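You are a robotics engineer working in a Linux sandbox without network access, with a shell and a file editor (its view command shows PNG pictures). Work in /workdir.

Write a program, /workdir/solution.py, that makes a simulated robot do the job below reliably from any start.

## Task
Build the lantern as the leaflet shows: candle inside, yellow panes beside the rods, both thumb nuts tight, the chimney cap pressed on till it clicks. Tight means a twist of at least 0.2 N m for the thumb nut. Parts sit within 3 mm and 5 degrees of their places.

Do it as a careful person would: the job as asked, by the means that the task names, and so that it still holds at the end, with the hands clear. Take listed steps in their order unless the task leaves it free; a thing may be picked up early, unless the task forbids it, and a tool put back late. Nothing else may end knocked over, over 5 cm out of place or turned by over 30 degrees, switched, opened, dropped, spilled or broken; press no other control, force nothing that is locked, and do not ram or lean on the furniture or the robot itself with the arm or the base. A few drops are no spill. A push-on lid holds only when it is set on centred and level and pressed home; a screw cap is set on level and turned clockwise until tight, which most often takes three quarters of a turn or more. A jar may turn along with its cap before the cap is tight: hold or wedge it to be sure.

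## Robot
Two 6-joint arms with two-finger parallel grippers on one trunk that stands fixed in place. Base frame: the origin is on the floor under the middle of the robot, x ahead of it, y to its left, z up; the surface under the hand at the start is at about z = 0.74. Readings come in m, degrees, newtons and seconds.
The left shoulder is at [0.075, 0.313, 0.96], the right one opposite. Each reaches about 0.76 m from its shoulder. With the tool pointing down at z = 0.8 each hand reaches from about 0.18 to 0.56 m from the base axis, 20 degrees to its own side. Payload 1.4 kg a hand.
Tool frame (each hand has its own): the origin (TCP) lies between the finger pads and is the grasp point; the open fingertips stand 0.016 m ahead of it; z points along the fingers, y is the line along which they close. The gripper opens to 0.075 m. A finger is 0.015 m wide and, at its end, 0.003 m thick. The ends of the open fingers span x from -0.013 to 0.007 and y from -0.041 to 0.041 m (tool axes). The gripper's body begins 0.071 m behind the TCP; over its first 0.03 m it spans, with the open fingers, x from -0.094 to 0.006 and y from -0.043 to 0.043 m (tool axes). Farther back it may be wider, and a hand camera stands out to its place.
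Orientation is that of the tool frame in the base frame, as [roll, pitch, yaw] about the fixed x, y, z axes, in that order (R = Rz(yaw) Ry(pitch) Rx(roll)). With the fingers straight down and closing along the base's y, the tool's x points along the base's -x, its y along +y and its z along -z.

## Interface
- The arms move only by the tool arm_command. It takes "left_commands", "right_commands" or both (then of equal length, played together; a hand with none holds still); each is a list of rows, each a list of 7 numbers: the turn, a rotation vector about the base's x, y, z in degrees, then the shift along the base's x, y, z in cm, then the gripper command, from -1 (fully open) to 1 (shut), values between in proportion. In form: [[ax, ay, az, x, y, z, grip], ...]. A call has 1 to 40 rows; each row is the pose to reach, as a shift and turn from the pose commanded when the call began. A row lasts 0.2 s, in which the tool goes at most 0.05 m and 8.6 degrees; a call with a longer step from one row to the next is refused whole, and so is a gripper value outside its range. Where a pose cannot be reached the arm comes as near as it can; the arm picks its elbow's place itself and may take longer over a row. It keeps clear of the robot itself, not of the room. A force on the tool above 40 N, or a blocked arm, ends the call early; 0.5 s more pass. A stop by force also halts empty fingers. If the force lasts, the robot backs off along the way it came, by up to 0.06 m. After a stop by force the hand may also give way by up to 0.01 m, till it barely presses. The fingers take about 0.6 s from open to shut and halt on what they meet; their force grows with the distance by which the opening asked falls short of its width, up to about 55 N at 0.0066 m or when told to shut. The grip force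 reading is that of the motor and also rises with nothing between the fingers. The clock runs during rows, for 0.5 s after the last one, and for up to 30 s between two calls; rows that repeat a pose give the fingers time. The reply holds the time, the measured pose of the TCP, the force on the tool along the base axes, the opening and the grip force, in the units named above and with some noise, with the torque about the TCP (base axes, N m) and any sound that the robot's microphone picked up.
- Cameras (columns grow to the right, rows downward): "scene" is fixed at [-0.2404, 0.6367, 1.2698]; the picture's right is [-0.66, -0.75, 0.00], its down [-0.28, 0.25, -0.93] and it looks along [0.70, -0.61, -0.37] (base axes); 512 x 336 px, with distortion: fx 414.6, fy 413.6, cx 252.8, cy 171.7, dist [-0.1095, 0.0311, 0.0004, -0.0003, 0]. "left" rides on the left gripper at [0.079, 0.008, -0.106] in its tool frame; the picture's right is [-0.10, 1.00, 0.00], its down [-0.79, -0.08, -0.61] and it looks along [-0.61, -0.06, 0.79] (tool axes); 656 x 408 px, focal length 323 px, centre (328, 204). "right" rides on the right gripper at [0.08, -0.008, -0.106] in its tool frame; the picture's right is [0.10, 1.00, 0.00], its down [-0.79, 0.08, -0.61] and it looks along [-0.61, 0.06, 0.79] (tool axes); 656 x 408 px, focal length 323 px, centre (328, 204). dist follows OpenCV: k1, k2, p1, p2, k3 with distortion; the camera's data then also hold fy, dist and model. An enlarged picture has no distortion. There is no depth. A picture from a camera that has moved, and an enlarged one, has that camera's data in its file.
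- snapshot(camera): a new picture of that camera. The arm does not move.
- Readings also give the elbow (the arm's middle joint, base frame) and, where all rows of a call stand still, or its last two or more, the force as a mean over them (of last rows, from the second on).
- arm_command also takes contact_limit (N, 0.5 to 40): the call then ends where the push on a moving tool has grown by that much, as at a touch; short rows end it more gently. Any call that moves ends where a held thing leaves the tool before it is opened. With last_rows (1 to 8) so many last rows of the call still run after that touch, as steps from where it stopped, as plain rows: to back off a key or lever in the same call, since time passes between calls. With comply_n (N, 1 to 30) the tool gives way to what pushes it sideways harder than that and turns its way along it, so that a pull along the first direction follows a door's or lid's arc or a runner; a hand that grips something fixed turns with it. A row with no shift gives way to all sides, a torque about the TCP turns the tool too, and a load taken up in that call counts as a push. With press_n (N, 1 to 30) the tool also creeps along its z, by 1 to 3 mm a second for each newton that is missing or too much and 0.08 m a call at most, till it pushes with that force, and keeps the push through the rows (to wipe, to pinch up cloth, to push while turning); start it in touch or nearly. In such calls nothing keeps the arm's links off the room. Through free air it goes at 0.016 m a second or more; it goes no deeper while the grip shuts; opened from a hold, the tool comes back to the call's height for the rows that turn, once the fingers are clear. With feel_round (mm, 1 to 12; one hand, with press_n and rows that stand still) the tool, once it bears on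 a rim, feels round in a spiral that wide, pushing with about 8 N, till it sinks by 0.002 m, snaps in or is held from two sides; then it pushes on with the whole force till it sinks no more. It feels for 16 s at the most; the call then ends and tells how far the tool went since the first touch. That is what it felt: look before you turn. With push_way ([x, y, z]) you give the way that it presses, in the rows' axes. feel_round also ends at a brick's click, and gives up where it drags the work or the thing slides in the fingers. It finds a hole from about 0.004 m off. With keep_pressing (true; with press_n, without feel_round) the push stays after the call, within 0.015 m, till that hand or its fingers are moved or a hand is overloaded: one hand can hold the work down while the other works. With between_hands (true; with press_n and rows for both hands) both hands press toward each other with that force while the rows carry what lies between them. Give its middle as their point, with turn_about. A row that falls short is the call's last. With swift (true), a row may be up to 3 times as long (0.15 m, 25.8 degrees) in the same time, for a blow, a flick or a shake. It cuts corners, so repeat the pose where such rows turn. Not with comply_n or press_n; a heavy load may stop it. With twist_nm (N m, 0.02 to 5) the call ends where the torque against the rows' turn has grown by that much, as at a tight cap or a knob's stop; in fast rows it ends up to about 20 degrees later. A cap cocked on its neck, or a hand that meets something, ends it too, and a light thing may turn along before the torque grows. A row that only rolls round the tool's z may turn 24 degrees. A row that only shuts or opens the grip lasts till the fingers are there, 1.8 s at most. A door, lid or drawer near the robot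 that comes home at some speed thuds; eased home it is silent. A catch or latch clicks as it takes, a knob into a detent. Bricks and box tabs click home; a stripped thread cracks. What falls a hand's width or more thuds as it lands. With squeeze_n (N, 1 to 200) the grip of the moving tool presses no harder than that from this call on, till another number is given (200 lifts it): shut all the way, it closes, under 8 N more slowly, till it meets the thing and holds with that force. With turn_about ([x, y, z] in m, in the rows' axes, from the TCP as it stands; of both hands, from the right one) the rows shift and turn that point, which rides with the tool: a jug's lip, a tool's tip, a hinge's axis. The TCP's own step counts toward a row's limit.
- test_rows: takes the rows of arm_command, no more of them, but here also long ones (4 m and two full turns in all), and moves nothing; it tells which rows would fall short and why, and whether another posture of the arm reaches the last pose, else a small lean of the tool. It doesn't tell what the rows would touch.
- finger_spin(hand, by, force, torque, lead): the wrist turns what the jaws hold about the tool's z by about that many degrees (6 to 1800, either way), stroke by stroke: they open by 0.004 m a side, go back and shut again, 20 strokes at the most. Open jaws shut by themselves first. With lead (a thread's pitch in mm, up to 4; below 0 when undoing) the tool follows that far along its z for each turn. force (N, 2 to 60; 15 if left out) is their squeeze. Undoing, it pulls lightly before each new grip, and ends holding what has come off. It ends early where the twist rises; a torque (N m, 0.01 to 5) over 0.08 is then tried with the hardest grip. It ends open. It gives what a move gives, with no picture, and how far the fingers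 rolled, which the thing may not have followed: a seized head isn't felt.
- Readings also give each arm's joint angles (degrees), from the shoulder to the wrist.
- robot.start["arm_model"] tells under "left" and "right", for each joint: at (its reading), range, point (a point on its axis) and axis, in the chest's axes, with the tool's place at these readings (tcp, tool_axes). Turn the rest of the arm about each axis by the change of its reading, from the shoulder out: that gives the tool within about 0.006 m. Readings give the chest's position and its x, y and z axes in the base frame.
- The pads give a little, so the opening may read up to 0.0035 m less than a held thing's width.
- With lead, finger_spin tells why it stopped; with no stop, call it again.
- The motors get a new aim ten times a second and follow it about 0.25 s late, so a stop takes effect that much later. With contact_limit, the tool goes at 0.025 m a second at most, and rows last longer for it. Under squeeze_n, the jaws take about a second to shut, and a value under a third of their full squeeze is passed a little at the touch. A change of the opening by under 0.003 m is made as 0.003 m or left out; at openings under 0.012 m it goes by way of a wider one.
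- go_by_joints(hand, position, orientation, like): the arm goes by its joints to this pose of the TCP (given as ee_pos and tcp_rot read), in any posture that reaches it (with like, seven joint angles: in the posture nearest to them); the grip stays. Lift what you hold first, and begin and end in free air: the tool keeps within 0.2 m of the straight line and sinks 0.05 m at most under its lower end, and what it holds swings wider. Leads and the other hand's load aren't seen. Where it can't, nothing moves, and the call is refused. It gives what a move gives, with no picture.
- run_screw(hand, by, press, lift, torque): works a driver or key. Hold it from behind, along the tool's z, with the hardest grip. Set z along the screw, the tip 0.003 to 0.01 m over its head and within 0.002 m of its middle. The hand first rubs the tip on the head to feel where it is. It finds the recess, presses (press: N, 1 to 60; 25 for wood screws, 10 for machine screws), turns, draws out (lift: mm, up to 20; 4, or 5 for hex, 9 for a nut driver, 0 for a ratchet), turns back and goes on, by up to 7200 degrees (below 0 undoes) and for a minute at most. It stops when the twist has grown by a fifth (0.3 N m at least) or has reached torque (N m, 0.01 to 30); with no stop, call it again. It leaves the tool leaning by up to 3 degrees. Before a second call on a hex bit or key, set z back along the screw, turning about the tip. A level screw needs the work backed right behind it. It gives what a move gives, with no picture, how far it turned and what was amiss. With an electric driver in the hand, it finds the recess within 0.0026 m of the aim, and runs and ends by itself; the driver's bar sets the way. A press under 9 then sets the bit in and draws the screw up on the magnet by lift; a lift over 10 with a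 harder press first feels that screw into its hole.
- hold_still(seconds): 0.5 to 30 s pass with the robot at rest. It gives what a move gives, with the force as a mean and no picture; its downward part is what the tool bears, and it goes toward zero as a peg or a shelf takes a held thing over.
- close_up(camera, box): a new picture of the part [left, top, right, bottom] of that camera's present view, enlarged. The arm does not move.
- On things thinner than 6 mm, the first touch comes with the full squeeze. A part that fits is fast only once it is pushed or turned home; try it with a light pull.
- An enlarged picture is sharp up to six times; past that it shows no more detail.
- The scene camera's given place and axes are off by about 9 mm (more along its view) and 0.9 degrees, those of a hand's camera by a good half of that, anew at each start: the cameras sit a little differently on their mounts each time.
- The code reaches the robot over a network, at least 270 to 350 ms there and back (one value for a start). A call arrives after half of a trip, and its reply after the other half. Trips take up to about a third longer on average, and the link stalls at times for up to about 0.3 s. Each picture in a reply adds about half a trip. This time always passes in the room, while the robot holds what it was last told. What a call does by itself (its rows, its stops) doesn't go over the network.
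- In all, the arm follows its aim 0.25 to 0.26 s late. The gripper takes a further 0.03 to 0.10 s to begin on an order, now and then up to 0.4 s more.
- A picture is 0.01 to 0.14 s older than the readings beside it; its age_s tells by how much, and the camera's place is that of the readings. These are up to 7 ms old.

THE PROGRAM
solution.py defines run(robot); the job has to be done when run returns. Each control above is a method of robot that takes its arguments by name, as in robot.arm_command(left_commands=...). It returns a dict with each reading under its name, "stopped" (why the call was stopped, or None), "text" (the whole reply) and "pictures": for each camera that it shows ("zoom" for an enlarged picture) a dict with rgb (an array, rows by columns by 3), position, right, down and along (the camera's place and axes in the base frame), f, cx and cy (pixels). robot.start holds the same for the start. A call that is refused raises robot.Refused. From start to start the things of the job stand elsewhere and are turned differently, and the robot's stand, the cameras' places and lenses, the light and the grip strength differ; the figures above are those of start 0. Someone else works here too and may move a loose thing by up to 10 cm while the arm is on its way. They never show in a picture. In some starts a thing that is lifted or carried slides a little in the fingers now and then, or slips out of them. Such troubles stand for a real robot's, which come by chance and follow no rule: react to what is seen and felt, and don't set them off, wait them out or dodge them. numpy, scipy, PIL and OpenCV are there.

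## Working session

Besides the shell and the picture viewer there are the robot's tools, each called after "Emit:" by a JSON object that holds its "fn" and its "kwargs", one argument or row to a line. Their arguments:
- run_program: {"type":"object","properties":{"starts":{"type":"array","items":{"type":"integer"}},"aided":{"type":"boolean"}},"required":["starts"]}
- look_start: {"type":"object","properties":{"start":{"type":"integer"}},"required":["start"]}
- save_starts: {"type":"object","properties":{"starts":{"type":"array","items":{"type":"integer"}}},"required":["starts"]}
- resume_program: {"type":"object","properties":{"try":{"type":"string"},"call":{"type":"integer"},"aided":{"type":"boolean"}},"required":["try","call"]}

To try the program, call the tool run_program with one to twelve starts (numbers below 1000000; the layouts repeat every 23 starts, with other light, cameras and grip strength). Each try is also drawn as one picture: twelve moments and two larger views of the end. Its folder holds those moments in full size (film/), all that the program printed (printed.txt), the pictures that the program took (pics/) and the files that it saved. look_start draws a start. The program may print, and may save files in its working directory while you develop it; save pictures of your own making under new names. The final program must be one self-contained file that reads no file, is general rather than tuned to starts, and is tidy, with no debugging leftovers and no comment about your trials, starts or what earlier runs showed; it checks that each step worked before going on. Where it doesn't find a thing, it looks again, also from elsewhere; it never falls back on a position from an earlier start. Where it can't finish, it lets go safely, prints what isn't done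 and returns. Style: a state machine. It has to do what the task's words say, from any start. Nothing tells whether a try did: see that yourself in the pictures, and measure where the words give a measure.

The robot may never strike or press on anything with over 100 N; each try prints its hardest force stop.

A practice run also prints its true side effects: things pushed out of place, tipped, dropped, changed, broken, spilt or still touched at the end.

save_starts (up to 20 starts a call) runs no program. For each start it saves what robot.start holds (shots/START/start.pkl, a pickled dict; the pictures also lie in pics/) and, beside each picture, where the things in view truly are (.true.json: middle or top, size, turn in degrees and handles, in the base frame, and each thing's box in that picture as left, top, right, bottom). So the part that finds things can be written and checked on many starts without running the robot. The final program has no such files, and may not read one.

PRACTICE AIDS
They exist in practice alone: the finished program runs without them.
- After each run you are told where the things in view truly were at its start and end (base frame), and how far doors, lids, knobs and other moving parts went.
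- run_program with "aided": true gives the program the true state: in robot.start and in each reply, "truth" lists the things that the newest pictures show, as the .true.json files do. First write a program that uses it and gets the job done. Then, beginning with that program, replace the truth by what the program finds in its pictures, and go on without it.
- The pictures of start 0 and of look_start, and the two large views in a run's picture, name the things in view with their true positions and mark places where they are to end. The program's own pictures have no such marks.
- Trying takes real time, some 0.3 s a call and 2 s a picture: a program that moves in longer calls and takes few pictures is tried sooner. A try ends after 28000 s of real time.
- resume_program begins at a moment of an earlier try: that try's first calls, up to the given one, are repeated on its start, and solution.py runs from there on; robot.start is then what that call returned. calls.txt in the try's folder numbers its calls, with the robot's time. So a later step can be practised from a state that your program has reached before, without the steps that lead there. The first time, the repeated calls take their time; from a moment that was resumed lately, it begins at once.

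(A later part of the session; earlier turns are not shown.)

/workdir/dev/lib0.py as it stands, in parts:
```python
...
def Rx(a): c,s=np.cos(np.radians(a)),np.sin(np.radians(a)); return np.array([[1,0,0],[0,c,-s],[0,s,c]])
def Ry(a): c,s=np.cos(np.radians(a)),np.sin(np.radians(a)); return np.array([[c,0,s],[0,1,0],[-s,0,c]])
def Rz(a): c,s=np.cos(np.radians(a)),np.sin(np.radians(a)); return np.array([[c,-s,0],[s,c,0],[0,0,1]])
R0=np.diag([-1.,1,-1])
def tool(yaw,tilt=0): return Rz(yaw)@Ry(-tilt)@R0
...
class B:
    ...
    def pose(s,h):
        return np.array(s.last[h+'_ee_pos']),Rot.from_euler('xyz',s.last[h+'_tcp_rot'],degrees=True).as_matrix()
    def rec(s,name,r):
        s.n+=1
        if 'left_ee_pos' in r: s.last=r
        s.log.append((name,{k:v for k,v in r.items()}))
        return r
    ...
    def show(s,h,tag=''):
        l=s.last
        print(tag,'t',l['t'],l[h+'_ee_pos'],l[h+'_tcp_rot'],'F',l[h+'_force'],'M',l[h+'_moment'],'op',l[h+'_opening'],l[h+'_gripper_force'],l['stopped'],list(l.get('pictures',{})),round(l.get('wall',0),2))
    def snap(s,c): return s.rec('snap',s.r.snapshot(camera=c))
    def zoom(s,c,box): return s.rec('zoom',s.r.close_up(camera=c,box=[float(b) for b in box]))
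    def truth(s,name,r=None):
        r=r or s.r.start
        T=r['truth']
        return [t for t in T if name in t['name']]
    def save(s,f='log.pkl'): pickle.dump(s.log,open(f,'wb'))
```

```bash
cd /workdir; ls runs/004_start0 runs/004_start0/pics | head -30;  ls runs/004_start0/pics | wc -l; grep -v "^truth" runs/004_start0/printed.txt | cut -c1-260 | head -130
```

```text
runs/004_start0:
calls.txt
film
film.png
log.pkl
pics
printed.txt
solution.py

runs/004_start0/pics:
000_left.json
000_left.png
000_right.json
000_right.png
000_scene.json
000_scene.png
003_right.json
003_right.png
004_zoom.json
004_zoom.png
10
/workdir/runs/004_start0 ['.link', 'solution.py', 'printed.txt', 'pics'] True
{'name': 'lantern base', 'centre': [0.486, 0.076, 0.813], 'size': [0.188, 0.134, 0.146], 'yaw': -106.0, 'tilt': 0, 'foot_top_z': [0.74, 0.886]}
t: 1.5
left_ee_pos: [0.2473, 0.4579, 1.0335]
left_tcp_rot: [179.7, 0.2, -163.6]
left_force: [-1.7, 0.1, -0.9]
left_moment: [0.02, 0.0, 0.01]
left_opening: 0.075
left_gripper_force: 0.0
left_joint angles: [-36.5, 3.7, 0.0, 88.5, 87.4, 90.2, -20.1]
left_elbow: [0.0899, 0.322, 1.2228]
left hand out of reach, approached as far as the arm can: row 4 (row 4: joint 4 at its end (1 is at the shoulder); short by 0.017 m and 3.0 degrees)
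right_ee_pos: [0.3169, -0.1087, 0.9653]
right_tcp_rot: [179.9, 0.4, -179.8]
right_force: [-0.4, 1.0, -0.2]
right_moment: [0.03, 0.01, -0.01]
right_opening: 0.075
right_gripper_force: 0.1
right_joint angles: [32.5, 18.2, 0.0, 86.6, 74.7, 90.1, 32.3]
right_elbow: [0.147, -0.2449, 1.2109]
left joints allow a turn about the tool's z of: [90.0, -140.0]
chest position: [0.0001, 0.0, 0.9598]
chest axes: [[1.0, 0.0, 0.0], [0.0, 1.0, 0.0], [0.0, 0.0, 1.0]]
dict_keys(['stopped', 'text', 't', 'left_ee_pos', 'left_tcp_rot', 'left_force', 'left_moment', 'left_opening', 'left_gripper_force', 'left_joint angles', 'left_elbow', 'left hand out of reach, approached as far as the arm can', 'right_ee_pos', 'right_tcp_rot',
 t 1.5 [0.2473, 0.4579, 1.0335] [179.7, 0.2, -163.6] F [-1.7, 0.1, -0.9] M [0.02, 0.0, 0.01] op 0.075 0.0 None [] 1.16
t: 3.3
left_ee_pos: [0.2474, 0.4579, 1.0335]
left_tcp_rot: [179.7, 0.2, -163.6]
left_force: [-1.5, 0.2, -0.2]
left_moment: [0.04, 0.0, -0.01]
left_opening: 0.075
left_gripper_force: 0.1
left_joint angles: [-36.5, 3.8, 0.0, 88.5, 87.4, 90.2, -20.1]
left_elbow: [0.0899, 0.322, 1.2228]
right_ee_pos: [0.383, -0.0228, 0.9596]
right_tcp_rot: [178.8, 3.9, -158.7]
right_force: [-12.4, -11.0, -7.3]
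right_moment: [0.33, -0.44, -0.09]
right_opening: 0.075
right_gripper_force: 0.0
right_joint angles: [38.8, 44.0, 0.0, 47.7, 84.2, 90.0, 17.5]
right_elbow: [0.2182, -0.1721, 1.1503]
right hand out of reach, approached as far as the arm can: row 4 (row 4: joint 4 at its end (1 is at the shoulder); short by 0.009 m and 2.0 degrees)
right joints allow a turn about the tool's z of: [100.0, -140.0]
chest position: [0.0001, 0.0, 0.9598]
chest axes: [[1.0, 0.0, 0.0], [0.0, 1.0, 0.0], [0.0, 0.0, 1.0]]
 t 3.3 [0.383, -0.0228, 0.9596] [178.8, 3.9, -158.7] F [-12.4, -11.0, -7.3] M [0.33, -0.44, -0.09] op 0.075 0.0 None [] 1.15
taken 0.7099215984344482
2.55 times; it has an f, cx and cy of its own 0.6523532867431641 (408, 656, 3)
[1, 0, 0] t 5.2 [0.3864, -0.0223, 0.9592] [178.7, 4.3, -158.6] F [-0.7, -0.4, -1.3] M [0.29, -0.39, -0.07] op 0.075 0.0 None [] 1.05
[1, 0, 0] t 6.2 [0.3892, -0.0207, 0.9595] [178.6, 4.8, -158.6] F [0.1, -0.6, -1.9] M [0.34, -0.4, 0.0] op 0.075 0.0 None [] 0.93
[1, 0, 0] t 7.3 [0.3913, -0.0203, 0.9585] [178.5, 5.0, -158.6] F [-13.6, -10.5, -8.7] M [0.39, -0.5, -0.04] op 0.075 0.1 None [] 0.73
[1, 0, 0] t 8.3 [0.3918, -0.022, 0.9579] [178.6, 4.7, -158.6] F [-7.2, -3.9, -4.7] M [0.32, -0.41, -0.05] op 0.075 0.1 None [] 0.85
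[1, 0, 0] t 9.3 [0.3917, -0.0219, 0.9581] [178.6, 4.8, -158.6] F [-5.2, -2.4, -3.8] M [0.31, -0.41, 0.0] op 0.075 0.0 None [] 0.84
[1, 0, 0] t 10.3 [0.3943, -0.0218, 0.9578] [178.5, 5.1, -158.7] F [-12.5, -9.1, -6.3] M [0.34, -0.48, -0.05] op 0.075 0.1 None [] 0.84
[-1, 0, 0] t 11.3 [0.3929, -0.0227, 0.9563] [178.6, 4.6, -158.6] F [0.6, 1.4, -1.0] M [0.31, -0.39, -0.06] op 0.075 0.0 None [] 1.04
[-1, 0, 0] t 12.4 [0.3901, -0.0246, 0.955] [178.8, 3.9, -158.6] F [9.7, 8.9, 2.5] M [0.22, -0.26, -0.01] op 0.075 0.1 None [] 0.89
[-1, 0, 0] t 13.4 [0.3839, -0.0266, 0.9542] [179.2, 3.0, -158.4] F [-8.5, -7.6, -5.9] M [0.28, -0.3, 0.04] op 0.075 0.1 None [] 0.68
[-1, 0, 0] t 14.4 [0.3812, -0.0277, 0.9556] [179.2, 2.7, -158.4] F [3.8, 3.7, 0.6] M [0.16, -0.2, 0.03] op 0.075 0.0 None [] 0.68
[-1, 0, 0] t 15.5 [0.3771, -0.0291, 0.9564] [179.4, 2.3, -158.4] F [11.1, 9.2, 3.3] M [0.05, -0.1, 0.0] op 0.075 0.1 None [] 0.7
[-1, 0, 0] t 16.5 [0.3732, -0.0301, 0.9563] [179.5, 1.8, -158.4] F [2.8, 1.8, 0.6] M [0.1, -0.12, 0.07] op 0.075 0.0 None [] 0.95
[0, 1, 0] t 17.5 [0.3727, -0.0276, 0.9574] [179.4, 2.1, -158.3] F [-2.6, -0.7, -2.4] M [0.13, -0.13, 0.05] op 0.075 0.1 None [] 0.72
[0, 1, 0] t 18.5 [0.3732, -0.0257, 0.959] [179.3, 2.5, -158.4] F [-3.2, -2.6, -2.2] M [0.15, -0.17, 0.05] op 0.075 0.1 None [] 0.74
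[0, 1, 0] t 19.5 [0.3753, -0.023, 0.9593] [179.1, 3.0, -158.4] F [-3.5, -2.7, -2.5] M [0.18, -0.18, 0.08] op 0.075 0.1 None [] 0.77
[0, 1, 0] t 20.5 [0.3767, -0.0191, 0.959] [178.9, 3.5, -158.4] F [-5.4, -5.0, -3.4] M [0.2, -0.22, 0.03] op 0.075 0.1 None [] 0.84
[0, 1, 0] t 21.5 [0.3774, -0.0173, 0.9593] [178.8, 3.7, -158.4] F [-3.4, -2.4, -2.5] M [0.24, -0.28, 0.07] op 0.075 0.0 None [] 1.15
[0, 1, 0] t 22.5 [0.3792, -0.0135, 0.9585] [178.7, 4.2, -158.5] F [1.1, 0.2, -1.1] M [0.25, -0.32, 0.06] op 0.075 0.0 None [] 0.89
[0, -1, 0] t 23.6 [0.3793, -0.0148, 0.958] [178.7, 3.9, -158.5] F [0.4, -0.1, -1.4] M [0.21, -0.27, 0.0] op 0.075 0.0 None [] 0.83
[0, -1, 0] t 24.6 [0.3771, -0.0181, 0.9543] [179.1, 2.9, -158.7] F [-4.4, -2.6, -3.1] M [0.26, -0.26, -0.05] op 0.075 0.2 None [] 0.82
[0, -1, 0] t 25.6 [0.3767, -0.0192, 0.955] [179.1, 2.9, -158.6] F [3.4, 3.3, -0.4] M [0.18, -0.23, -0.03] op 0.075 0.1 None [] 0.72
[0, -1, 0] t 26.7 [0.3739, -0.0232, 0.9553] [179.3, 2.3, -158.6] F [10.0, 9.4, 3.2] M [0.11, -0.1, -0.07] op 0.075 0.2 None [] 1.21
[0, -1, 0] t 27.7 [0.3727, -0.0256, 0.9557] [179.4, 2.0, -158.6] F [5.6, 4.0, 1.9] M [0.08, -0.13, -0.02] op 0.075 0.1 None [] 0.79
[0, -1, 0] t 28.7 [0.3726, -0.028, 0.9551] [179.5, 1.7, -158.6] F [1.4, 1.8, -0.4] M [0.09, -0.11, -0.04] op 0.075 0.0 None [] 0.81
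[0, 0, 1] t 29.7 [0.3733, -0.0278, 0.9571] [179.4, 2.1, -158.6] F [-8.7, -5.6, -5.4] M [0.19, -0.22, -0.03] op 0.075 0.1 None [] 0.69
[0, 0, 1] t 30.7 [0.3759, -0.0249, 0.9618] [179.0, 3.2, -158.6] F [-3.0, -1.8, -2.2] M [0.24, -0.23, -0.01] op 0.075 0.0 None [] 0.74
[0, 0, 1] t 31.8 [0.376, -0.0251, 0.9622] [179.0, 3.3, -158.6] F [-2.4, -1.2, -3.9] M [0.24, -0.21, 0.02] op 0.075 0.1 None [] 1.04
[0, 0, 1] t 32.8 [0.3778, -0.0241, 0.9647] [178.8, 3.9, -158.6] F [-4.0, -2.2, -2.7] M [0.29, -0.31, 0.0] op 0.075 0.1 None [] 0.76
[0, 0, 1] t 33.8 [0.378, -0.024, 0.9652] [178.7, 4.0, -158.5] F [10.3, 8.3, 3.9] M [0.16, -0.21, -0.11] op 0.075 0.0 None [] 0.69
[0, 0, 1] t 34.8 [0.3778, -0.0234, 0.9658] [178.8, 4.1, -158.4] F [7.3, 6.4, 1.3] M [0.24, -0.26, 0.04] op 0.075 0.1 None [] 0.9
[0, 0, -1] t 35.8 [0.3787, -0.0243, 0.9652] [178.8, 4.0, -158.5] F [2.1, 1.4, -0.7] M [0.23, -0.3, 0.0] op 0.075 0.0 None [] 0.7
[0, 0, -1] t 36.8 [0.3785, -0.0243, 0.965] [178.8, 4.0, -158.5] F [-1.6, -1.5, -1.9] M [0.26, -0.29, -0.02] op 0.075 0.1 None [] 1.05
[0, 0, -1] t 38.0 [0.3777, -0.0235, 0.9649] [178.8, 4.0, -158.3] F [7.2, 3.5, 0.9] M [0.2, -0.24, 0.07] op 0.075 0.0 None [] 0.93
[0, 0, -1] t 39.0 [0.3769, -0.0252, 0.9623] [179.0, 3.4, -158.4] F [1.1, 1.4, -0.6] M [0.21, -0.23, -0.02] op 0.075 0.1 None [] 0.81
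[0, 0, -1] t 40.0 [0.3733, -0.0286, 0.9574] [179.4, 2.1, -158.4] F [2.3, 3.1, 0.0] M [0.1, -0.15, 0.0] op 0.075 0.2 None [] 0.79
[0, 0, -1] t 41.0 [0.3724, -0.0286, 0.9565] [179.5, 1.9, -158.4] F [3.3, 3.0, 0.5] M [0.08, -0.15, 0.01] op 0.075 0.1 None [] 0.82
t: 42.9
left_ee_pos: [0.2477, 0.4582, 1.0338]
left_tcp_rot: [179.7, 0.3, -163.6]
left_force: [-0.9, 0.5, -0.5]
left_mean force: [-0.62, -0.15, -0.68]
left_moment: [0.05, 0.03, -0.03]
left_opening: 0.075
left_gripper_force: 0.1
left_joint angles: [-36.4, 3.8, 0.0, 88.3, 87.5, 90.2, -20.1]
left_elbow: [0.0899, 0.322, 1.2228]
right_ee_pos: [0.3724, -0.0287, 0.9565]
right_tcp_rot: [179.5, 1.9, -158.4]
right_force: [2.2, 1.6, -0.5]
right_mean force: [2.09, 1.94, 0.46]
right_moment: [0.09, -0.11, -0.04]
right_opening: 0.075
right_gripper_force: 0.0
right_joint angles: [39.2, 42.7, 0.0, 50.9, 84.4, 90.1, 17.5]
right_elbow: [0.214, -0.1742, 1.1541]
chest position: [0.0001, 0.0, 0.9598]
chest axes: [[1.0, 0.0, 0.0], [0.0, 1.0, 0.0], [0.0, 0.0, 1.0]]
{'stopped': None, 'text': 'right hand would fall short: row 1 (row 1: joint 4 at its end (1 is at the shoulder); short by 0.187 m and 0.0 degrees; no clear posture reaches the last pose from here)', 'right hand would fall short': 'row 1 (row 1: joint 4 at its 
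```

View /workdir/runs/004_start0/pics/003_right.png

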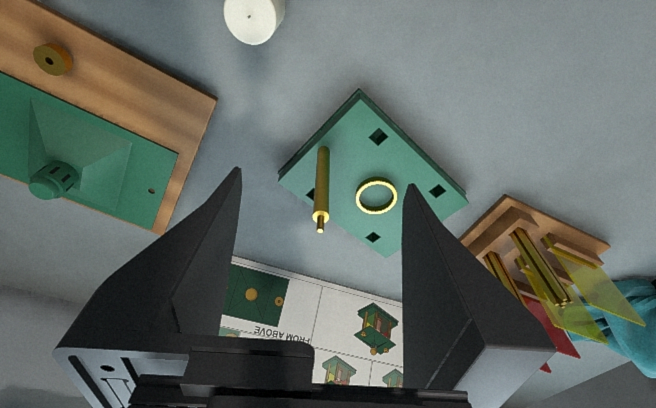

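View /workdir/runs/004_start0/pics/004_zoom.png

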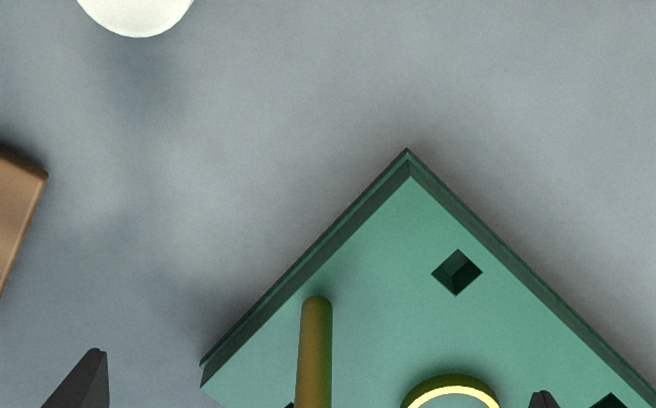

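```bash
cd /workdir; cat >> dev/lib0.py <<'E'
L1=0.264;L2=np.hypot(0.245,0.06);A2=np.degrees(np.arctan2(0.06,0.245))
def ik(hand,p,R):
    sg=1 if hand=='left' else -1
    W=np.array(p)-0.1663*R[:,2]-0.044*R[:,0]-np.array([0.06,0.3*sg,0.96])
    phi=np.degrees(np.arctan2(W[1],W[0]))
    M=Rz(-phi)@R@R0
    a=np.degrees(np.arcsin(-M[1,2])); P=np.degrees(np.arctan2(M[0,2],M[2,2])); b=np.degrees(np.arctan2(M[1,0],M[1,1]))
    r=np.hypot(W[0],W[1])-0.02+0.0739*np.sin(np.radians(P)); z=W[2]+0.0739*np.cos(np.radians(P))
    d=np.hypot(r,z)
    c=np.clip((d*d-L1*L1-L2*L2)/(2*L1*L2),-1,1); e=np.degrees(np.arccos(c))
    q2=np.degrees(np.arctan2(r,z)-np.arctan2(L2*np.sin(np.radians(e)),L1+L2*c))
    q3=e+A2
    return np.array([phi,q2,q3,P+180-q2-q3,a,b])
def fk(hand,q):
    sg=1 if hand=='left' else -1
    A=Rz(q[0]); p=np.array([0.06,0.3*sg,0.96])+A@[0.02,0,0]
    A=A@Ry(q[1]); p=p+A@[0,0,L1]
    A=A@Ry(q[2]-90); p=p+A@[0.245,0,0.06]
    A=A@Ry(q[3]-90); p=p+A@[0,0,-0.0739]
    R=A@Rx(q[4])@Rz(q[5])@R0
    return p+R@[0.044,0,0.1663],R
def jac(hand,q):
    p,R=fk(hand,q);J=np.zeros((6,6))
    for i in range(6):
        d=np.zeros(6);d[i]=1e-3
        p2,R2=fk(hand,q+d)
        J[:3,i]=(p2-p)/np.radians(1e-3);J[3:,i]=Rot.from_matrix(R2@R.T).as_rotvec()/np.radians(1e-3)
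    return J
def rpose(l,h): return np.array(l[h+'_ee_pos']),Rot.from_euler('xyz',l[h+'_tcp_rot'],degrees=True).as_matrix()
def qread(l,h):
    q=np.array(l[h+'_joint angles']);sg=1 if h=='left' else -1
    return np.array([-sg*q[0],q[1],q[3],q[4],sg*(q[5]-90),sg*q[6]])
class J(B):
    def __init__(s,robot):
        super().__init__(robot); s.cmd={h:s.pose(h) for h in ('left','right')}
    def path(s,h,qs,grip=None,**kw):
        if grip is not None: s.grip[h]=grip
        p0,Ra=s.cmd[h];rows=[]
        for q in qs:
            p,R=fk(h,q); rows.append([*map(float,Rot.from_matrix(R@Ra.T).as_rotvec(degrees=True)),*map(float,(p-p0)*100),float(s.grip[h])])
        r=s.r.arm_command(**{h+'_commands':rows},**kw); s.cmd[h]=(p,R); r['qc']=np.array(qs);r['hand']=h
        return s.rec('path',r)
    def goq(s,h,q,rate=6,**kw):
        q0=ik(h,*s.cmd[h]); 
        n=max(1,int(np.ceil(np.abs(q-q0).max()/rate)))
        while True:
            qs=[q0+(q-q0)*k/n for k in range(0,n+1)]
            P=[fk(h,x) for x in qs]
            if all(np.linalg.norm(a[0]-b[0])<0.045 and Rot.from_matrix(a[1]@b[1].T).magnitude()<np.radians(8.3) for a,b in zip(P,P[1:])): break
            n+=1
        return s.path(h,qs[1:],**kw)
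E
cat dev/lib0.py > solution.py; cat >> solution.py <<'E'
def run(robot):
    b=J(robot);h='right'
    q0=ik(h,[0.36,-0.1,0.92],tool(30,20)); 
    b.goq(h,q0)
    st=np.array([.3,.3,.3,1,1,1.])
    q=q0.copy()
    for sg,n in ((1,6),(-1,12),(1,12)):
        for k in range(n):
            q=q+sg*st*np.array([1,1,-1,1,1,1]); b.path(h,[q])
    rng=np.random.default_rng(0)
    for k in range(24):
        q=q0+rng.uniform(-1,1,6)*[6,4,4,12,12,20]
        b.goq(h,q,rate=[1,3,8][k%3])
        if k%4==0: b.rec('hold',robot.hold_still(seconds=1))
    b.save()
E
```

```text
(no output)
```

Emit:
{"fn": "run_program", "kwargs": {
  "starts": [0,5]
}}

```text
start 0: the program ran to its end; ended at 105 s after 61 calls; force stops 0; side effects: none; picture: runs/005_start0/film.png
truly, at the start (base frame, m): lantern base middle [0.486, 0.076, 0.813], turned -106.0 degrees; grooved post middle [0.591, 0.258, 0.812], turned -90.0 degrees; grooved post middle [0.545, 0.258, 0.812], turned -90.0 degrees; grooved post middle [0.499, 0.258, 0.812], turned -90.0 degrees; grooved post middle [0.453, 0.258, 0.812], turned -90.0 degrees; red glass pane middle [0.589, 0.364, 0.802], turned -90.0 degrees; red glass pane middle [0.543, 0.364, 0.802], turned -90.0 degrees; yellow glass pane middle [0.5, 0.364, 0.802], turned -90.0 degrees; yellow glass pane middle [0.454, 0.364, 0.802], turned -90.0 degrees; pillar candle middle [0.371, -0.104, 0.77], turned -67.0 degrees; lantern roof middle [0.603, -0.239, 0.781], turned -95.0 degrees; thumb nut middle [0.39, -0.193, 0.747], turned 150.0 degrees; thumb nut middle [0.491, -0.257, 0.757], turned 85.0 degrees; chimney cap middle [0.479, -0.353, 0.757], turned 7.0 degrees; teal t-shirt middle [0.503, 0.589, 0.772], its own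 corners (two of the hem, then the upper outer ends) [[0.424, 0.585, 0.741], [0.496, 0.593, 0.741], [0.552, 0.491, 0.741], [0.448, 0.666, 0.741]], the middle of its top edge [0.587, 0.567, 0.745], 20% lying open; square parts board middle [0.568, -0.236, 0.745], turned -95.0 degrees
truly, at the end (base frame, m): lantern base middle [0.486, 0.076, 0.813], turned -106.0 degrees; grooved post middle [0.591, 0.258, 0.812], turned -90.0 degrees; grooved post middle [0.545, 0.258, 0.812], turned -90.0 degrees; grooved post middle [0.499, 0.258, 0.812], turned -90.0 degrees; grooved post middle [0.453, 0.258, 0.812], turned -90.0 degrees; red glass pane middle [0.589, 0.364, 0.802], turned -90.0 degrees; red glass pane middle [0.543, 0.364, 0.802], turned -90.0 degrees; yellow glass pane middle [0.5, 0.364, 0.802], turned -90.0 degrees; yellow glass pane middle [0.454, 0.364, 0.802], turned -90.0 degrees; pillar candle middle [0.371, -0.104, 0.77], turned -67.0 degrees; lantern roof middle [0.603, -0.239, 0.781], turned -95.0 degrees; thumb nut middle [0.39, -0.193, 0.747], turned 150.0 degrees; thumb nut middle [0.491, -0.257, 0.757], turned 85.0 degrees; chimney cap middle [0.479, -0.353, 0.757], turned 7.0 degrees; teal t-shirt middle [0.503, 0.589, 0.772], its own corners (two of the hem, then the upper outer ends) [[0.424, 0.585, 0.741], [0.496, 0.593, 0.741], [0.552, 0.491, 0.741], [0.448, 0.666, 0.741]], the middle of its top edge [0.587, 0.567, 0.745], 20% lying open; square parts board middle [0.568, -0.236, 0.745], turned -95.0 degrees

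start 5: the program ran to its end; ended at 105 s after 61 calls; force stops 0; side effects: none; picture: runs/005_start5/film.png
truly, at the start (base frame, m): lantern base middle [0.505, 0.171, 0.813], turned -76.0 degrees; grooved post middle [0.561, 0.337, 0.812], turned -108.0 degrees; grooved post middle [0.517, 0.352, 0.812], turned -108.0 degrees; grooved post middle [0.473, 0.366, 0.812], turned -108.0 degrees; grooved post middle [0.43, 0.381, 0.812], turned -108.0 degrees; red glass pane middle [0.593, 0.439, 0.802], turned -108.0 degrees; red glass pane middle [0.549, 0.453, 0.802], turned -108.0 degrees; yellow glass pane middle [0.508, 0.467, 0.802], turned -108.0 degrees; yellow glass pane middle [0.465, 0.481, 0.802], turned -108.0 degrees; pillar candle middle [0.397, 0.013, 0.77], turned 74.0 degrees; lantern roof middle [0.595, -0.11, 0.781], turned -90.0 degrees; thumb nut middle [0.383, -0.076, 0.747], turned -153.0 degrees; thumb nut middle [0.485, -0.137, 0.757], turned 90.0 degrees; chimney cap middle [0.466, -0.255, 0.752], turned 95.0 degrees; striped cloth middle [0.477, -0.415, 0.761], its own corners [[0.583, -0.401, 0.753], [0.55, -0.493, 0.741], [0.472, -0.466, 0.788], [0.414, -0.319, 0.741]], 25% lying open; teal t-shirt middle [0.503, 0.689, 0.772], its own corners (two of the hem, then the upper outer ends) [[0.424, 0.685, 0.741], [0.496, 0.693, 0.741], [0.552, 0.591, 0.741], [0.448, 0.766, 0.741]], the middle of its top edge [0.587, 0.666, 0.745], 20% lying open
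truly, at the end (base frame, m): lantern base middle [0.505, 0.171, 0.813], turned -76.0 degrees; grooved post middle [0.561, 0.337, 0.812], turned -108.0 degrees; grooved post middle [0.517, 0.352, 0.812], turned -108.0 degrees; grooved post middle [0.473, 0.366, 0.812], turned -108.0 degrees; grooved post middle [0.43, 0.381, 0.812], turned -108.0 degrees; red glass pane middle [0.593, 0.439, 0.802], turned -108.0 degrees; red glass pane middle [0.549, 0.453, 0.802], turned -108.0 degrees; yellow glass pane middle [0.508, 0.467, 0.802], turned -108.0 degrees; yellow glass pane middle [0.465, 0.481, 0.802], turned -108.0 degrees; pillar candle middle [0.397, 0.013, 0.77], turned 74.0 degrees; lantern roof middle [0.595, -0.11, 0.781], turned -90.0 degrees; thumb nut middle [0.383, -0.076, 0.747], turned -153.0 degrees; thumb nut middle [0.485, -0.137, 0.757], turned 90.0 degrees; chimney cap middle [0.466, -0.255, 0.752], turned 95.0 degrees; square parts board middle [0.56, -0.11, 0.745], turned -90.0 degrees; striped cloth middle [0.477, -0.415, 0.761], its own corners [[0.583, -0.401, 0.753], [0.55, -0.493, 0.741], [0.472, -0.466, 0.788], [0.414, -0.319, 0.741]], 25% lying open
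```

```bash
cd /workdir; cat > dev/plot.py <<'E'
import cv2,numpy as np
def plot(series,w=500,h=260,title=''):
    im=np.full((h,w,3),255,np.uint8)
    xs=np.concatenate([np.asarray(s[0],float) for s in series]);ys=np.concatenate([np.asarray(s[1],float) for s in series])
    x0,x1,y0,y1=xs.min(),xs.max()+1e-9,ys.min(),ys.max()+1e-9
    cols=[(200,0,0),(0,0,200),(0,150,0),(0,0,0),(200,0,200),(0,160,200)]
    X=lambda x:int(45+(x-x0)/(x1-x0)*(w-55)); Y=lambda y:int(h-20-(y-y0)/(y1-y0)*(h-40))
    if y0<0<y1: cv2.line(im,(45,Y(0)),(w-10,Y(0)),(200,200,200),1)
    for k,s in enumerate(series):
        P=[(X(x),Y(y)) for x,y in zip(s[0],s[1])]
        for p in P: cv2.circle(im,p,2,cols[k%6],-1)
        if len(s)>2: cv2.polylines(im,[np.array(P)],False,cols[k%6],1)
    for t,p in ((f'{y1:.2f}',(0,22)),(f'{y0:.2f}',(0,h-20)),(f'{x0:.2f}',(40,h-4)),(f'{x1:.2f}',(w-55,h-4)),(title,(w//2-40,12))): cv2.putText(im,t,p,0,0.4,(0,0,0),1)
    return im
def grid(ims,n):
    H=max(i.shape[0] for i in ims);W=max(i.shape[1] for i in ims)
    ims=[cv2.copyMakeBorder(i,0,H-i.shape[0],0,W-i.shape[1],cv2.BORDER_CONSTANT) for i in ims]
    while len(ims)%n: ims.append(ims[0]*0)
    return np.vstack([np.hstack(ims[i:i+n]) for i in range(0,len(ims),n)])
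E
cat > dev/an1.py <<'E'
from lib0 import *; from plot import *
ims=[]
for s in (0,5):
    L=pickle.load(open(f'../runs/005_start{s}/log.pkl','rb'));h='right'
    E=[];T=[];Q=[];C=[]
    for n,r in L:
        if n=='path': qc=r['qc'][-1]
        q=ik(h,*rpose(r,h)); tau=jac(h,q).T@np.r_[r[h+'_force'],r[h+'_moment']]
        E.append(qc-q);T.append(tau);Q.append(q);C.append(qc)
    E,T,Q,C=map(np.array,(E,T,Q,C))
    for j in range(6):
        ims.append(plot([(range(len(E)),E[:,j],1),(range(1,len(E)),np.clip(np.diff(C[:,j]),-1,1)*.3)],title=f'err {j}',h=200,w=750))
        print(s,j,np.polyfit(np.radians(E[:,j]),T[:,j],1),np.corrcoef(E[:,j],T[:,j])[0,1])
cv2.imwrite('../tmp/a.png',grid([ims[i//2+6*(i%2)] for i in range(12)],2))
E
cd dev; python3 an1.py
```

```text
0 0 [-34.7148   0.0429] -0.32683560470656803
0 1 [3.6073 0.0017] 0.03011327392451466
0 2 [-60.3425  -0.1918] -0.16946880489682814
0 3 [ 2.4486 -0.0636] 0.014827327109813352
0 4 [-16.6135  -0.0128] -0.42590041225386854
0 5 [-1.2559 -0.0078] -0.0830528731297331
5 0 [-7.002  -0.0641] -0.08450621674932281
5 1 [-11.3357   0.103 ] -0.11576154985673873
5 2 [-64.7775   0.0862] -0.21545669502376857
5 3 [5.4773 0.0218] 0.02677700317614869
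5 4 [-14.9273  -0.0131] -0.5361319411883644
5 5 [-1.2695 -0.0026] -0.08755916825892537
```

View /workdir/tmp/a.png

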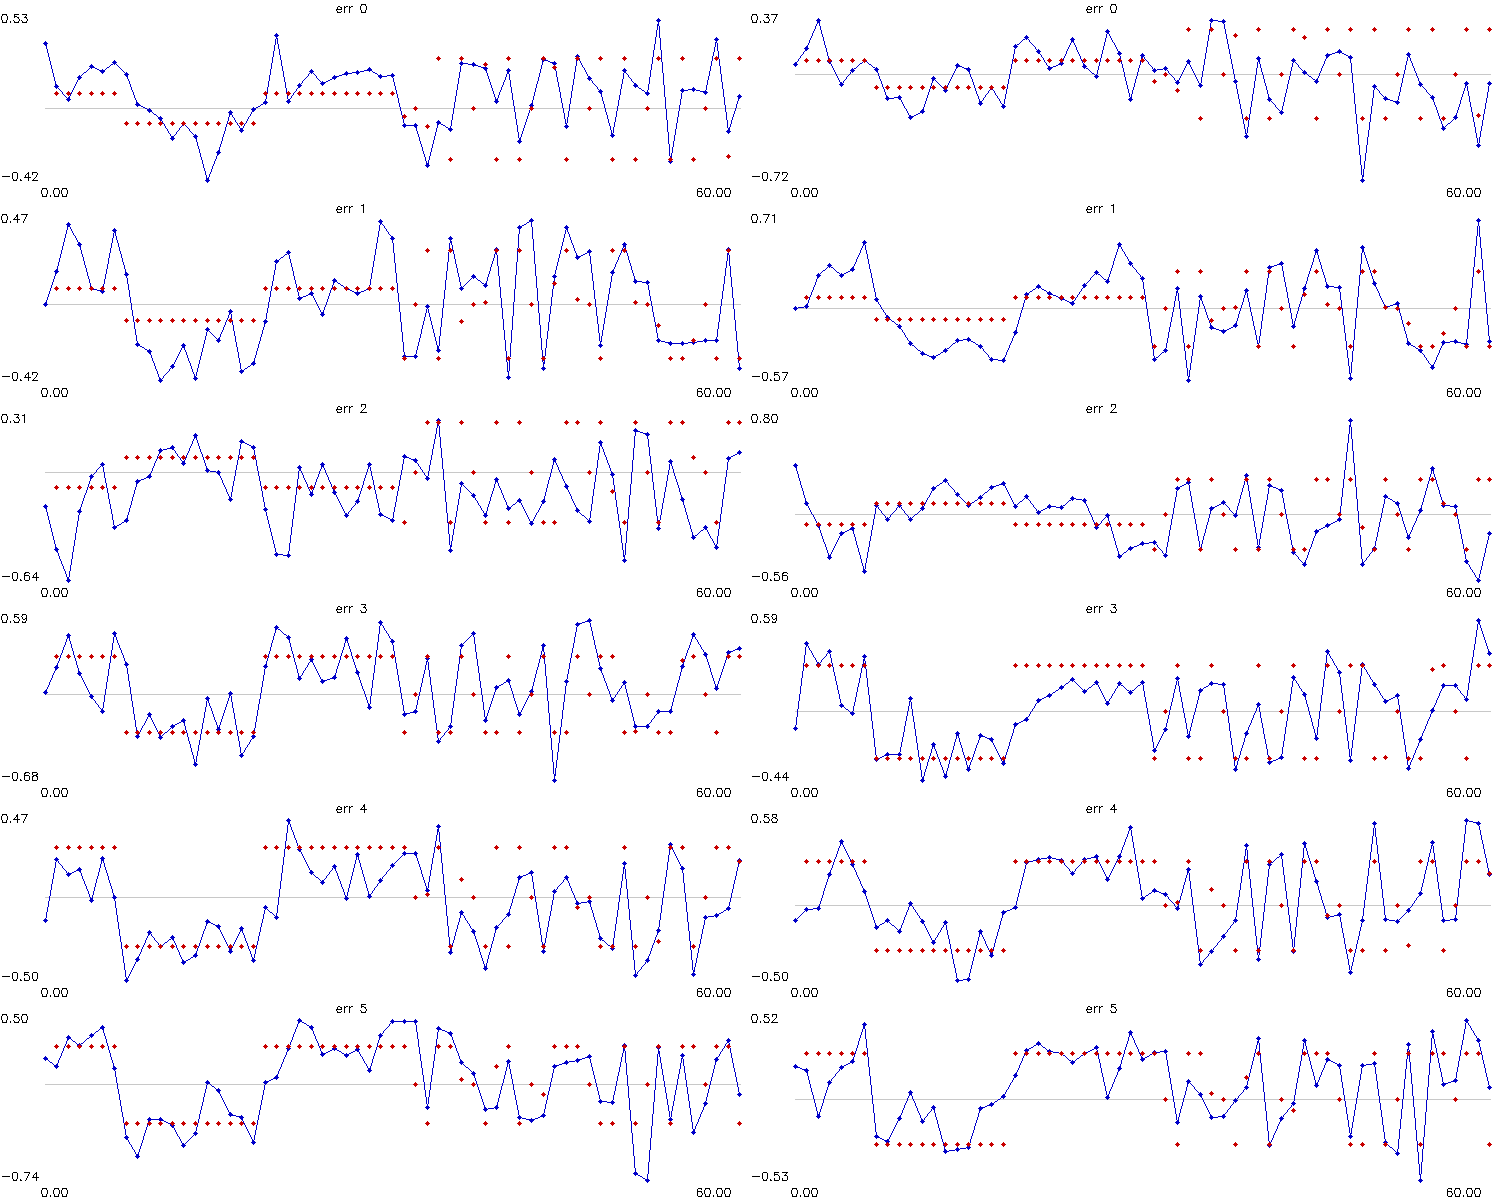

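```bash
cd /workdir; cat dev/lib0.py > solution.py; cat >> solution.py <<'E'
def run(robot):
    b=J(robot);h='right'
    q0=ik(h,[0.36,-0.1,0.92],tool(30,20)); 
    b.goq(h,q0)
    for k in range(4): b.rec('hold',robot.hold_still(seconds=0.5))
    b.rec('hold',robot.hold_still(seconds=4))
    for k in range(6): b.path(h,[q0])
    for k in range(4): b.path(h,[q0]*4)
    q=q0.copy()
    for sg,n in ((1,10),(-1,14)):
        for k in range(n):
            q=q+sg*0.06*np.array([1,1,-1,1,1,1]); b.path(h,[q])
    for k in range(6):
        q=q+0.5*np.array([1,1,-1,1,1,1]); b.path(h,[q])
        for i in range(3): b.rec('hold',robot.hold_still(seconds=0.5))
    for k in range(6):
        q=q-0.5*np.array([1,1,-1,1,1,1]); b.path(h,[q]*5)
        b.rec('hold',robot.hold_still(seconds=0.5))
    b.save()
E
cat > dev/an1.py <<'E'
from lib0 import *; from plot import *
import sys
ims=[]
L=pickle.load(open(sys.argv[1]+'/log.pkl','rb'));h='right'
E=[];T=[];Q=[];C=[]
for n,r in L:
    if n=='path': qc=r['qc'][-1]
    q=ik(h,*rpose(r,h)); tau=jac(h,q).T@np.r_[r[h+'_force'],r[h+'_moment']]
    E.append(qc-q);T.append(tau);Q.append(q);C.append(qc)
E,T,Q,C=map(np.array,(E,T,Q,C))
hold=np.array([n=='hold' for n,r in L]); x=np.arange(len(E))
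for j in range(6):
    ims.append(plot([(x,E[:,j],1),(x[hold],E[hold,j]),(x,C[:,j]-C[0,j]) if 0 else (x,x*0)],title=f'err {j}',h=200,w=750))
    ims.append(plot([(x,T[:,j],1),(x[hold],T[hold,j])],title=f'tau {j}',h=200,w=750))
cv2.imwrite('../tmp/a.png',grid(ims,2))
E
```

```text
(no output)
```

Emit:
{"fn": "run_program", "kwargs": {
  "starts": [0]
}}

```text
start 0: the program ran to its end; ended at 97 s after 76 calls; force stops 0; side effects: none; picture: runs/006_start0/film.png
truly, at the start (base frame, m): lantern base middle [0.486, 0.076, 0.813], turned -106.0 degrees; grooved post middle [0.591, 0.258, 0.812], turned -90.0 degrees; grooved post middle [0.545, 0.258, 0.812], turned -90.0 degrees; grooved post middle [0.499, 0.258, 0.812], turned -90.0 degrees; grooved post middle [0.453, 0.258, 0.812], turned -90.0 degrees; red glass pane middle [0.589, 0.364, 0.802], turned -90.0 degrees; red glass pane middle [0.543, 0.364, 0.802], turned -90.0 degrees; yellow glass pane middle [0.5, 0.364, 0.802], turned -90.0 degrees; yellow glass pane middle [0.454, 0.364, 0.802], turned -90.0 degrees; pillar candle middle [0.371, -0.104, 0.77], turned -67.0 degrees; lantern roof middle [0.603, -0.239, 0.781], turned -95.0 degrees; thumb nut middle [0.39, -0.193, 0.747], turned 150.0 degrees; thumb nut middle [0.491, -0.257, 0.757], turned 85.0 degrees; chimney cap middle [0.479, -0.353, 0.757], turned 7.0 degrees; teal t-shirt middle [0.503, 0.589, 0.772], its own corners (two of the hem, then the upper outer ends) [[0.424, 0.585, 0.741], [0.496, 0.593, 0.741], [0.552, 0.491, 0.741], [0.448, 0.666, 0.741]], the middle of its top edge [0.587, 0.567, 0.745], 20% lying open; square parts board middle [0.568, -0.236, 0.745], turned -95.0 degrees
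truly, at the end (base frame, m): lantern base middle [0.486, 0.076, 0.813], turned -106.0 degrees; grooved post middle [0.591, 0.258, 0.812], turned -90.0 degrees; grooved post middle [0.545, 0.258, 0.812], turned -90.0 degrees; grooved post middle [0.499, 0.258, 0.812], turned -90.0 degrees; grooved post middle [0.453, 0.258, 0.812], turned -90.0 degrees; red glass pane middle [0.589, 0.364, 0.802], turned -90.0 degrees; red glass pane middle [0.543, 0.364, 0.802], turned -90.0 degrees; yellow glass pane middle [0.5, 0.364, 0.802], turned -90.0 degrees; yellow glass pane middle [0.454, 0.364, 0.802], turned -90.0 degrees; pillar candle middle [0.371, -0.104, 0.77], turned -67.0 degrees; lantern roof middle [0.603, -0.239, 0.781], turned -95.0 degrees; thumb nut middle [0.39, -0.193, 0.747], turned 150.0 degrees; thumb nut middle [0.491, -0.257, 0.757], turned 85.0 degrees; chimney cap middle [0.479, -0.353, 0.757], turned 7.0 degrees; square parts board middle [0.568, -0.236, 0.745], turned -95.0 degrees; teal t-shirt middle [0.503, 0.589, 0.772], its own corners (two of the hem, then the upper outer ends) [[0.424, 0.585, 0.741], [0.496, 0.593, 0.741], [0.552, 0.491, 0.741], [0.448, 0.666, 0.741]], the middle of its top edge [0.587, 0.567, 0.745], 20% lying open
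```

```bash
cd /workdir/dev; python3 an1.py ../runs/006_start0
```

```text
(no output)
```

View /workdir/tmp/a.png

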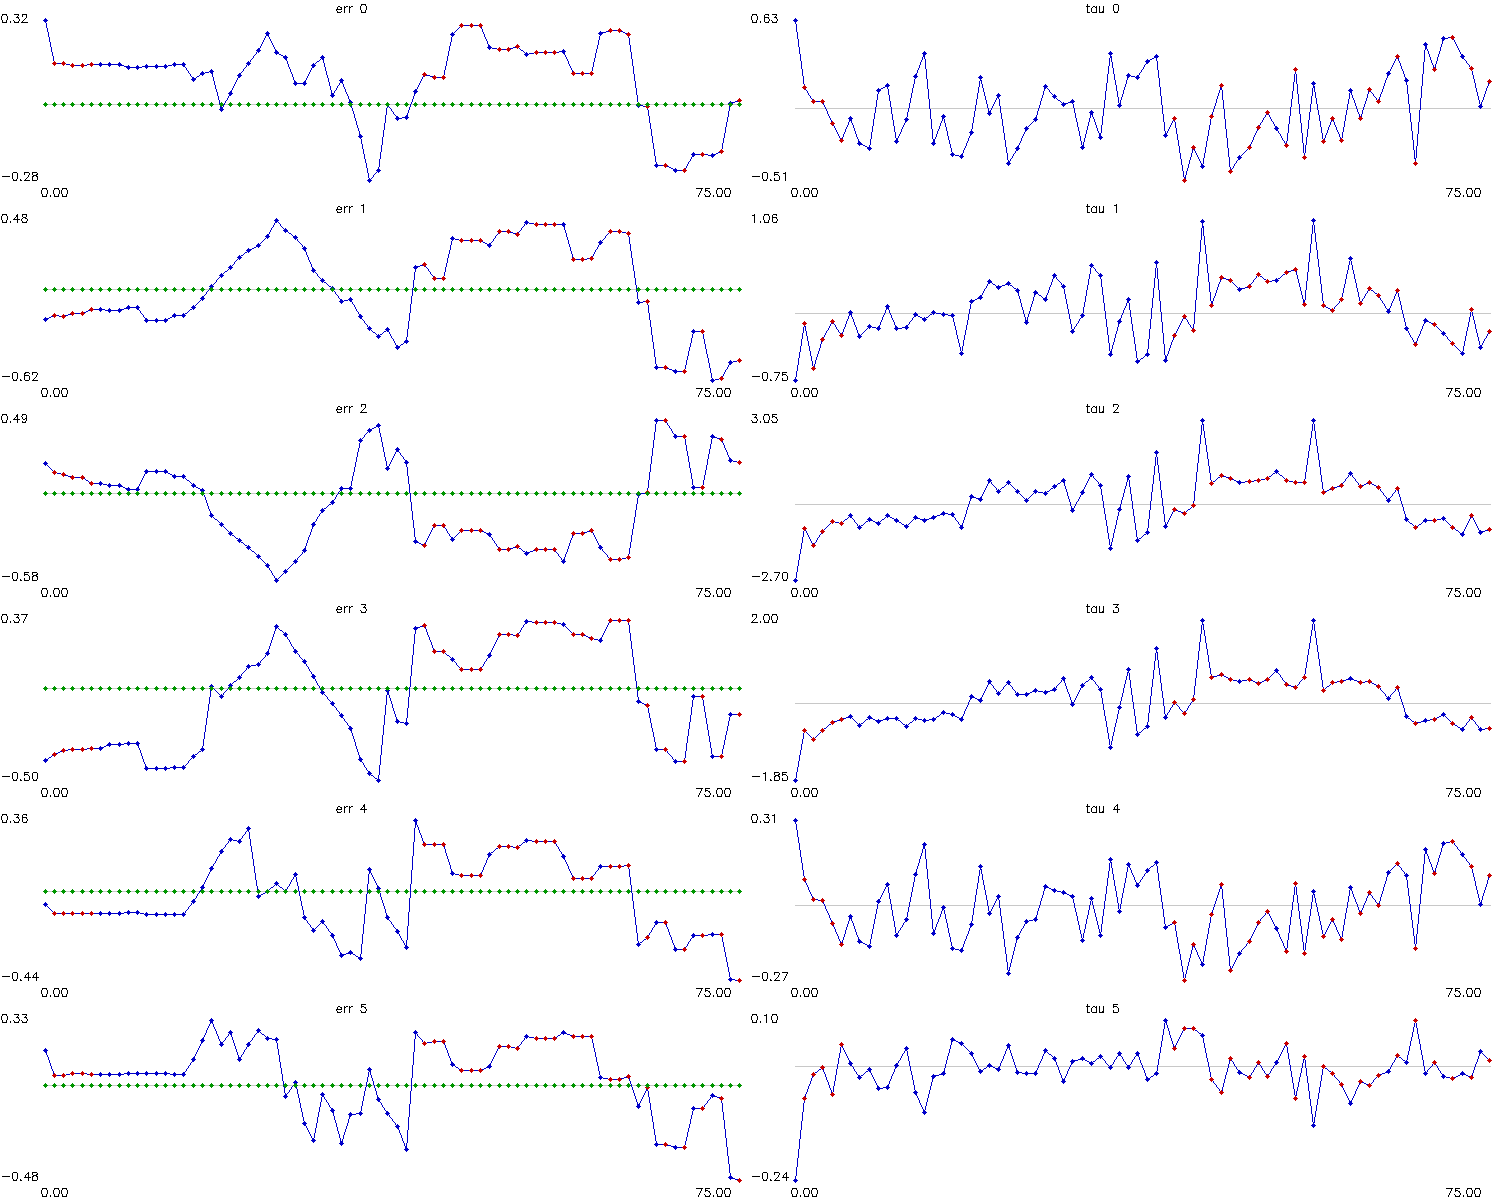

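```bash
cd /workdir; cat >> dev/lib0.py <<'E'
class K(J):
    def go(s,h,p,R,**kw): return s.goq(h,ik(h,np.array(p,float),R),**kw)
    def line(s,h,d,rv=(0,0,0),step=0.02,**kw):
        p,R=s.cmd[h]; d=np.array(d,float); rv=np.array(rv,float)
        n=max(1,int(np.ceil(max(np.linalg.norm(d)/step,np.linalg.norm(rv)/6))))
        r=s.path(h,[ik(h,p+d*k/n,Rot.from_rotvec(rv*k/n,degrees=True).as_matrix()@R) for k in range(1,n+1)],**kw)
        if r['stopped']: s.cmd[h]=s.pose(h)
        return r
    def shut(s,h,g,**kw): return s.line(h,[0,0,0],grip=g,**kw)
    def look(s,h,P,z=3):
        c=s.snap(h)['pictures'][h]; v=np.array(P)-c['position']; d=v@c['along']
        u,w=c['cx']+c['f']*(v@c['right'])/d,c['cy']+c['f']*(v@c['down'])/d
        a,b=328/z,204/z; u=np.clip(u,a,656-a); w=np.clip(w,b,408-b)
        return s.zoom(h,[u-a,w-b,u+a,w+b])
E
cat dev/lib0.py > solution.py; cat >> solution.py <<'E'
def run(robot):
    b=K(robot);h='right'
    base=b.truth('base')[0]; c=np.array(base['centre']); 
    b.go('left',[0.3,0.42,0.98],tool(0,15))
    for dx,dy,z,yaw,t in ((-.1,-.1,.93,40,10),(-.05,-.12,.92,50,25),(-.12,0,.92,10,15),(-.05,-.05,.93,45,20)):
        b.go(h,[c[0]+dx,c[1]+dy,z],tool(yaw,t)); b.look(h,[c[0],c[1],0.78],1.8); b.look(h,[c[0],c[1],0.78],4)
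    y=base['yaw']+90
    R=Rz(y+90)@Ry(-30)@R0
    print(ik(h,[c[0],c[1],0.8],R))
    b.go(h,[c[0],c[1],0.95],tool(40,25))
    R=tool(25,35)
    b.go(h,[c[0],c[1],0.95],R)
    b.line(h,[0,0,-0.14]); b.show(h); b.snap(h)
    r=b.line(h,[0,0,-0.05],step=0.004,contact_limit=5); b.show(h); print(r['text'])
    b.line(h,[0,0,0.003]); b.show(h)
    r=b.shut(h,1,squeeze_n=30); b.show(h); b.snap(h)
    b.rec('hold',robot.hold_still(seconds=1)); b.show(h)
    for k in range(4):
        b.line(h,[0,0,0.005]); b.show(h)
    r=b.rec('hold',robot.hold_still(seconds=1)); print(r[h+'_mean force']); b.snap('scene')
    b.line(h,[0,0,-0.02]); b.show(h)
    for k in range(4):
        b.line(h,[-0.035,-0.01,0],step=0.01); b.show(h)
    b.snap(h)
    b.shut(h,-1); b.line(h,[0,0,0.14]); b.go(h,[0.3,-0.3,0.97],tool(0,15))
    h='left'
    post=min(b.truth('post'),key=lambda t:t['centre'][0]); c=np.array(post['centre'])
    for dx,dy,z,yaw,t in ((-.08,0,.93,0,15),(-.02,0.05,.93,0,15),(0,0,.92,-40,10),(0,0.1,.92,40,10)):
        b.go(h,[c[0]+dx,c[1]+dy,z],tool(yaw,t)); b.look(h,[c[0],c[1],0.87],5); b.look(h,[c[0],c[1],0.78],3)
    b.go(h,[c[0]-0.05,c[1],0.93],tool(0,30),grip=0)
    b.line(h,[0,0,-0.11]); b.line(h,[0.045,0,0]); b.snap(h)
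    b.shut(h,1); b.show(h); b.snap(h)
    for k in range(4):
        b.line(h,[-0.02,0,0],step=0.01); b.show(h)
    b.snap(h);b.snap('scene')
    b.shut(h,0); b.line(h,[-0.04,0,0]); b.line(h,[0,0,0.12])
    b.save()
    print(' '*2500)
E
```

```text
(no output)
```

Emit:
{"fn": "run_program", "kwargs": {
  "starts": [1],
  "aided": true
}}

```text
start 1: the program ran to its end; ended at 90 s after 80 calls; force stops 0; side effects: none; picture: runs/007_start1/film.png
truly, at the start (base frame, m): lantern base middle [0.475, 0.079, 0.813], turned -76.0 degrees; grooved post middle [0.577, 0.245, 0.812], turned -98.0 degrees; grooved post middle [0.532, 0.251, 0.812], turned -98.0 degrees; grooved post middle [0.486, 0.258, 0.812], turned -98.0 degrees; grooved post middle [0.441, 0.264, 0.812], turned -98.0 degrees; red glass pane middle [0.591, 0.35, 0.802], turned -98.0 degrees; red glass pane middle [0.545, 0.356, 0.802], turned -98.0 degrees; yellow glass pane middle [0.503, 0.363, 0.802], turned -98.0 degrees; yellow glass pane middle [0.457, 0.369, 0.802], turned -98.0 degrees; pillar candle middle [0.4, -0.108, 0.77], turned -123.0 degrees; lantern roof middle [0.632, -0.312, 0.781], turned -157.0 degrees; thumb nut middle [0.503, -0.176, 0.757], turned 30.0 degrees; thumb nut middle [0.491, -0.256, 0.757], turned 92.0 degrees; chimney cap middle [0.446, -0.32, 0.758], turned 8.0 degrees; teal t-shirt middle [0.503, 0.589, 0.772], its own corners (two of the hem, then the upper outer ends) [[0.424, 0.585, 0.741], [0.496, 0.593, 0.741], [0.552, 0.491, 0.741], [0.448, 0.666, 0.741]], the middle of its top edge [0.587, 0.566, 0.745], 20% lying open; square parts board middle [0.565, -0.227, 0.745], turned -88.0 degrees
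truly, at the end (base frame, m): lantern base middle [0.475, 0.079, 0.813], turned -76.0 degrees; grooved post middle [0.506, 0.243, 0.812], turned -99.0 degrees; grooved post middle [0.46, 0.25, 0.812], turned -99.0 degrees; grooved post middle [0.415, 0.257, 0.812], turned -99.0 degrees; grooved post middle [0.369, 0.264, 0.812], turned -94.0 degrees; red glass pane middle [0.519, 0.348, 0.802], turned -99.0 degrees; red glass pane middle [0.474, 0.355, 0.802], turned -99.0 degrees; yellow glass pane middle [0.429, 0.362, 0.802], turned -99.0 degrees; yellow glass pane middle [0.384, 0.369, 0.802], turned -99.0 degrees; pillar candle middle [0.4, -0.108, 0.77], turned -123.0 degrees; lantern roof middle [0.632, -0.312, 0.781], turned -157.0 degrees; thumb nut middle [0.503, -0.176, 0.757], turned 30.0 degrees; thumb nut middle [0.491, -0.256, 0.757], turned 92.0 degrees; chimney cap middle [0.446, -0.32, 0.758], turned 8.0 degrees; pane stand middle [0.447, 0.319, 0.757], turned -99.0 degrees; striped cloth middle [0.477, -0.515, 0.761], its own corners [[0.583, -0.501, 0.753], [0.55, -0.593, 0.741], [0.472, -0.566, 0.788], [0.414, -0.419, 0.741]], 25% lying open
```

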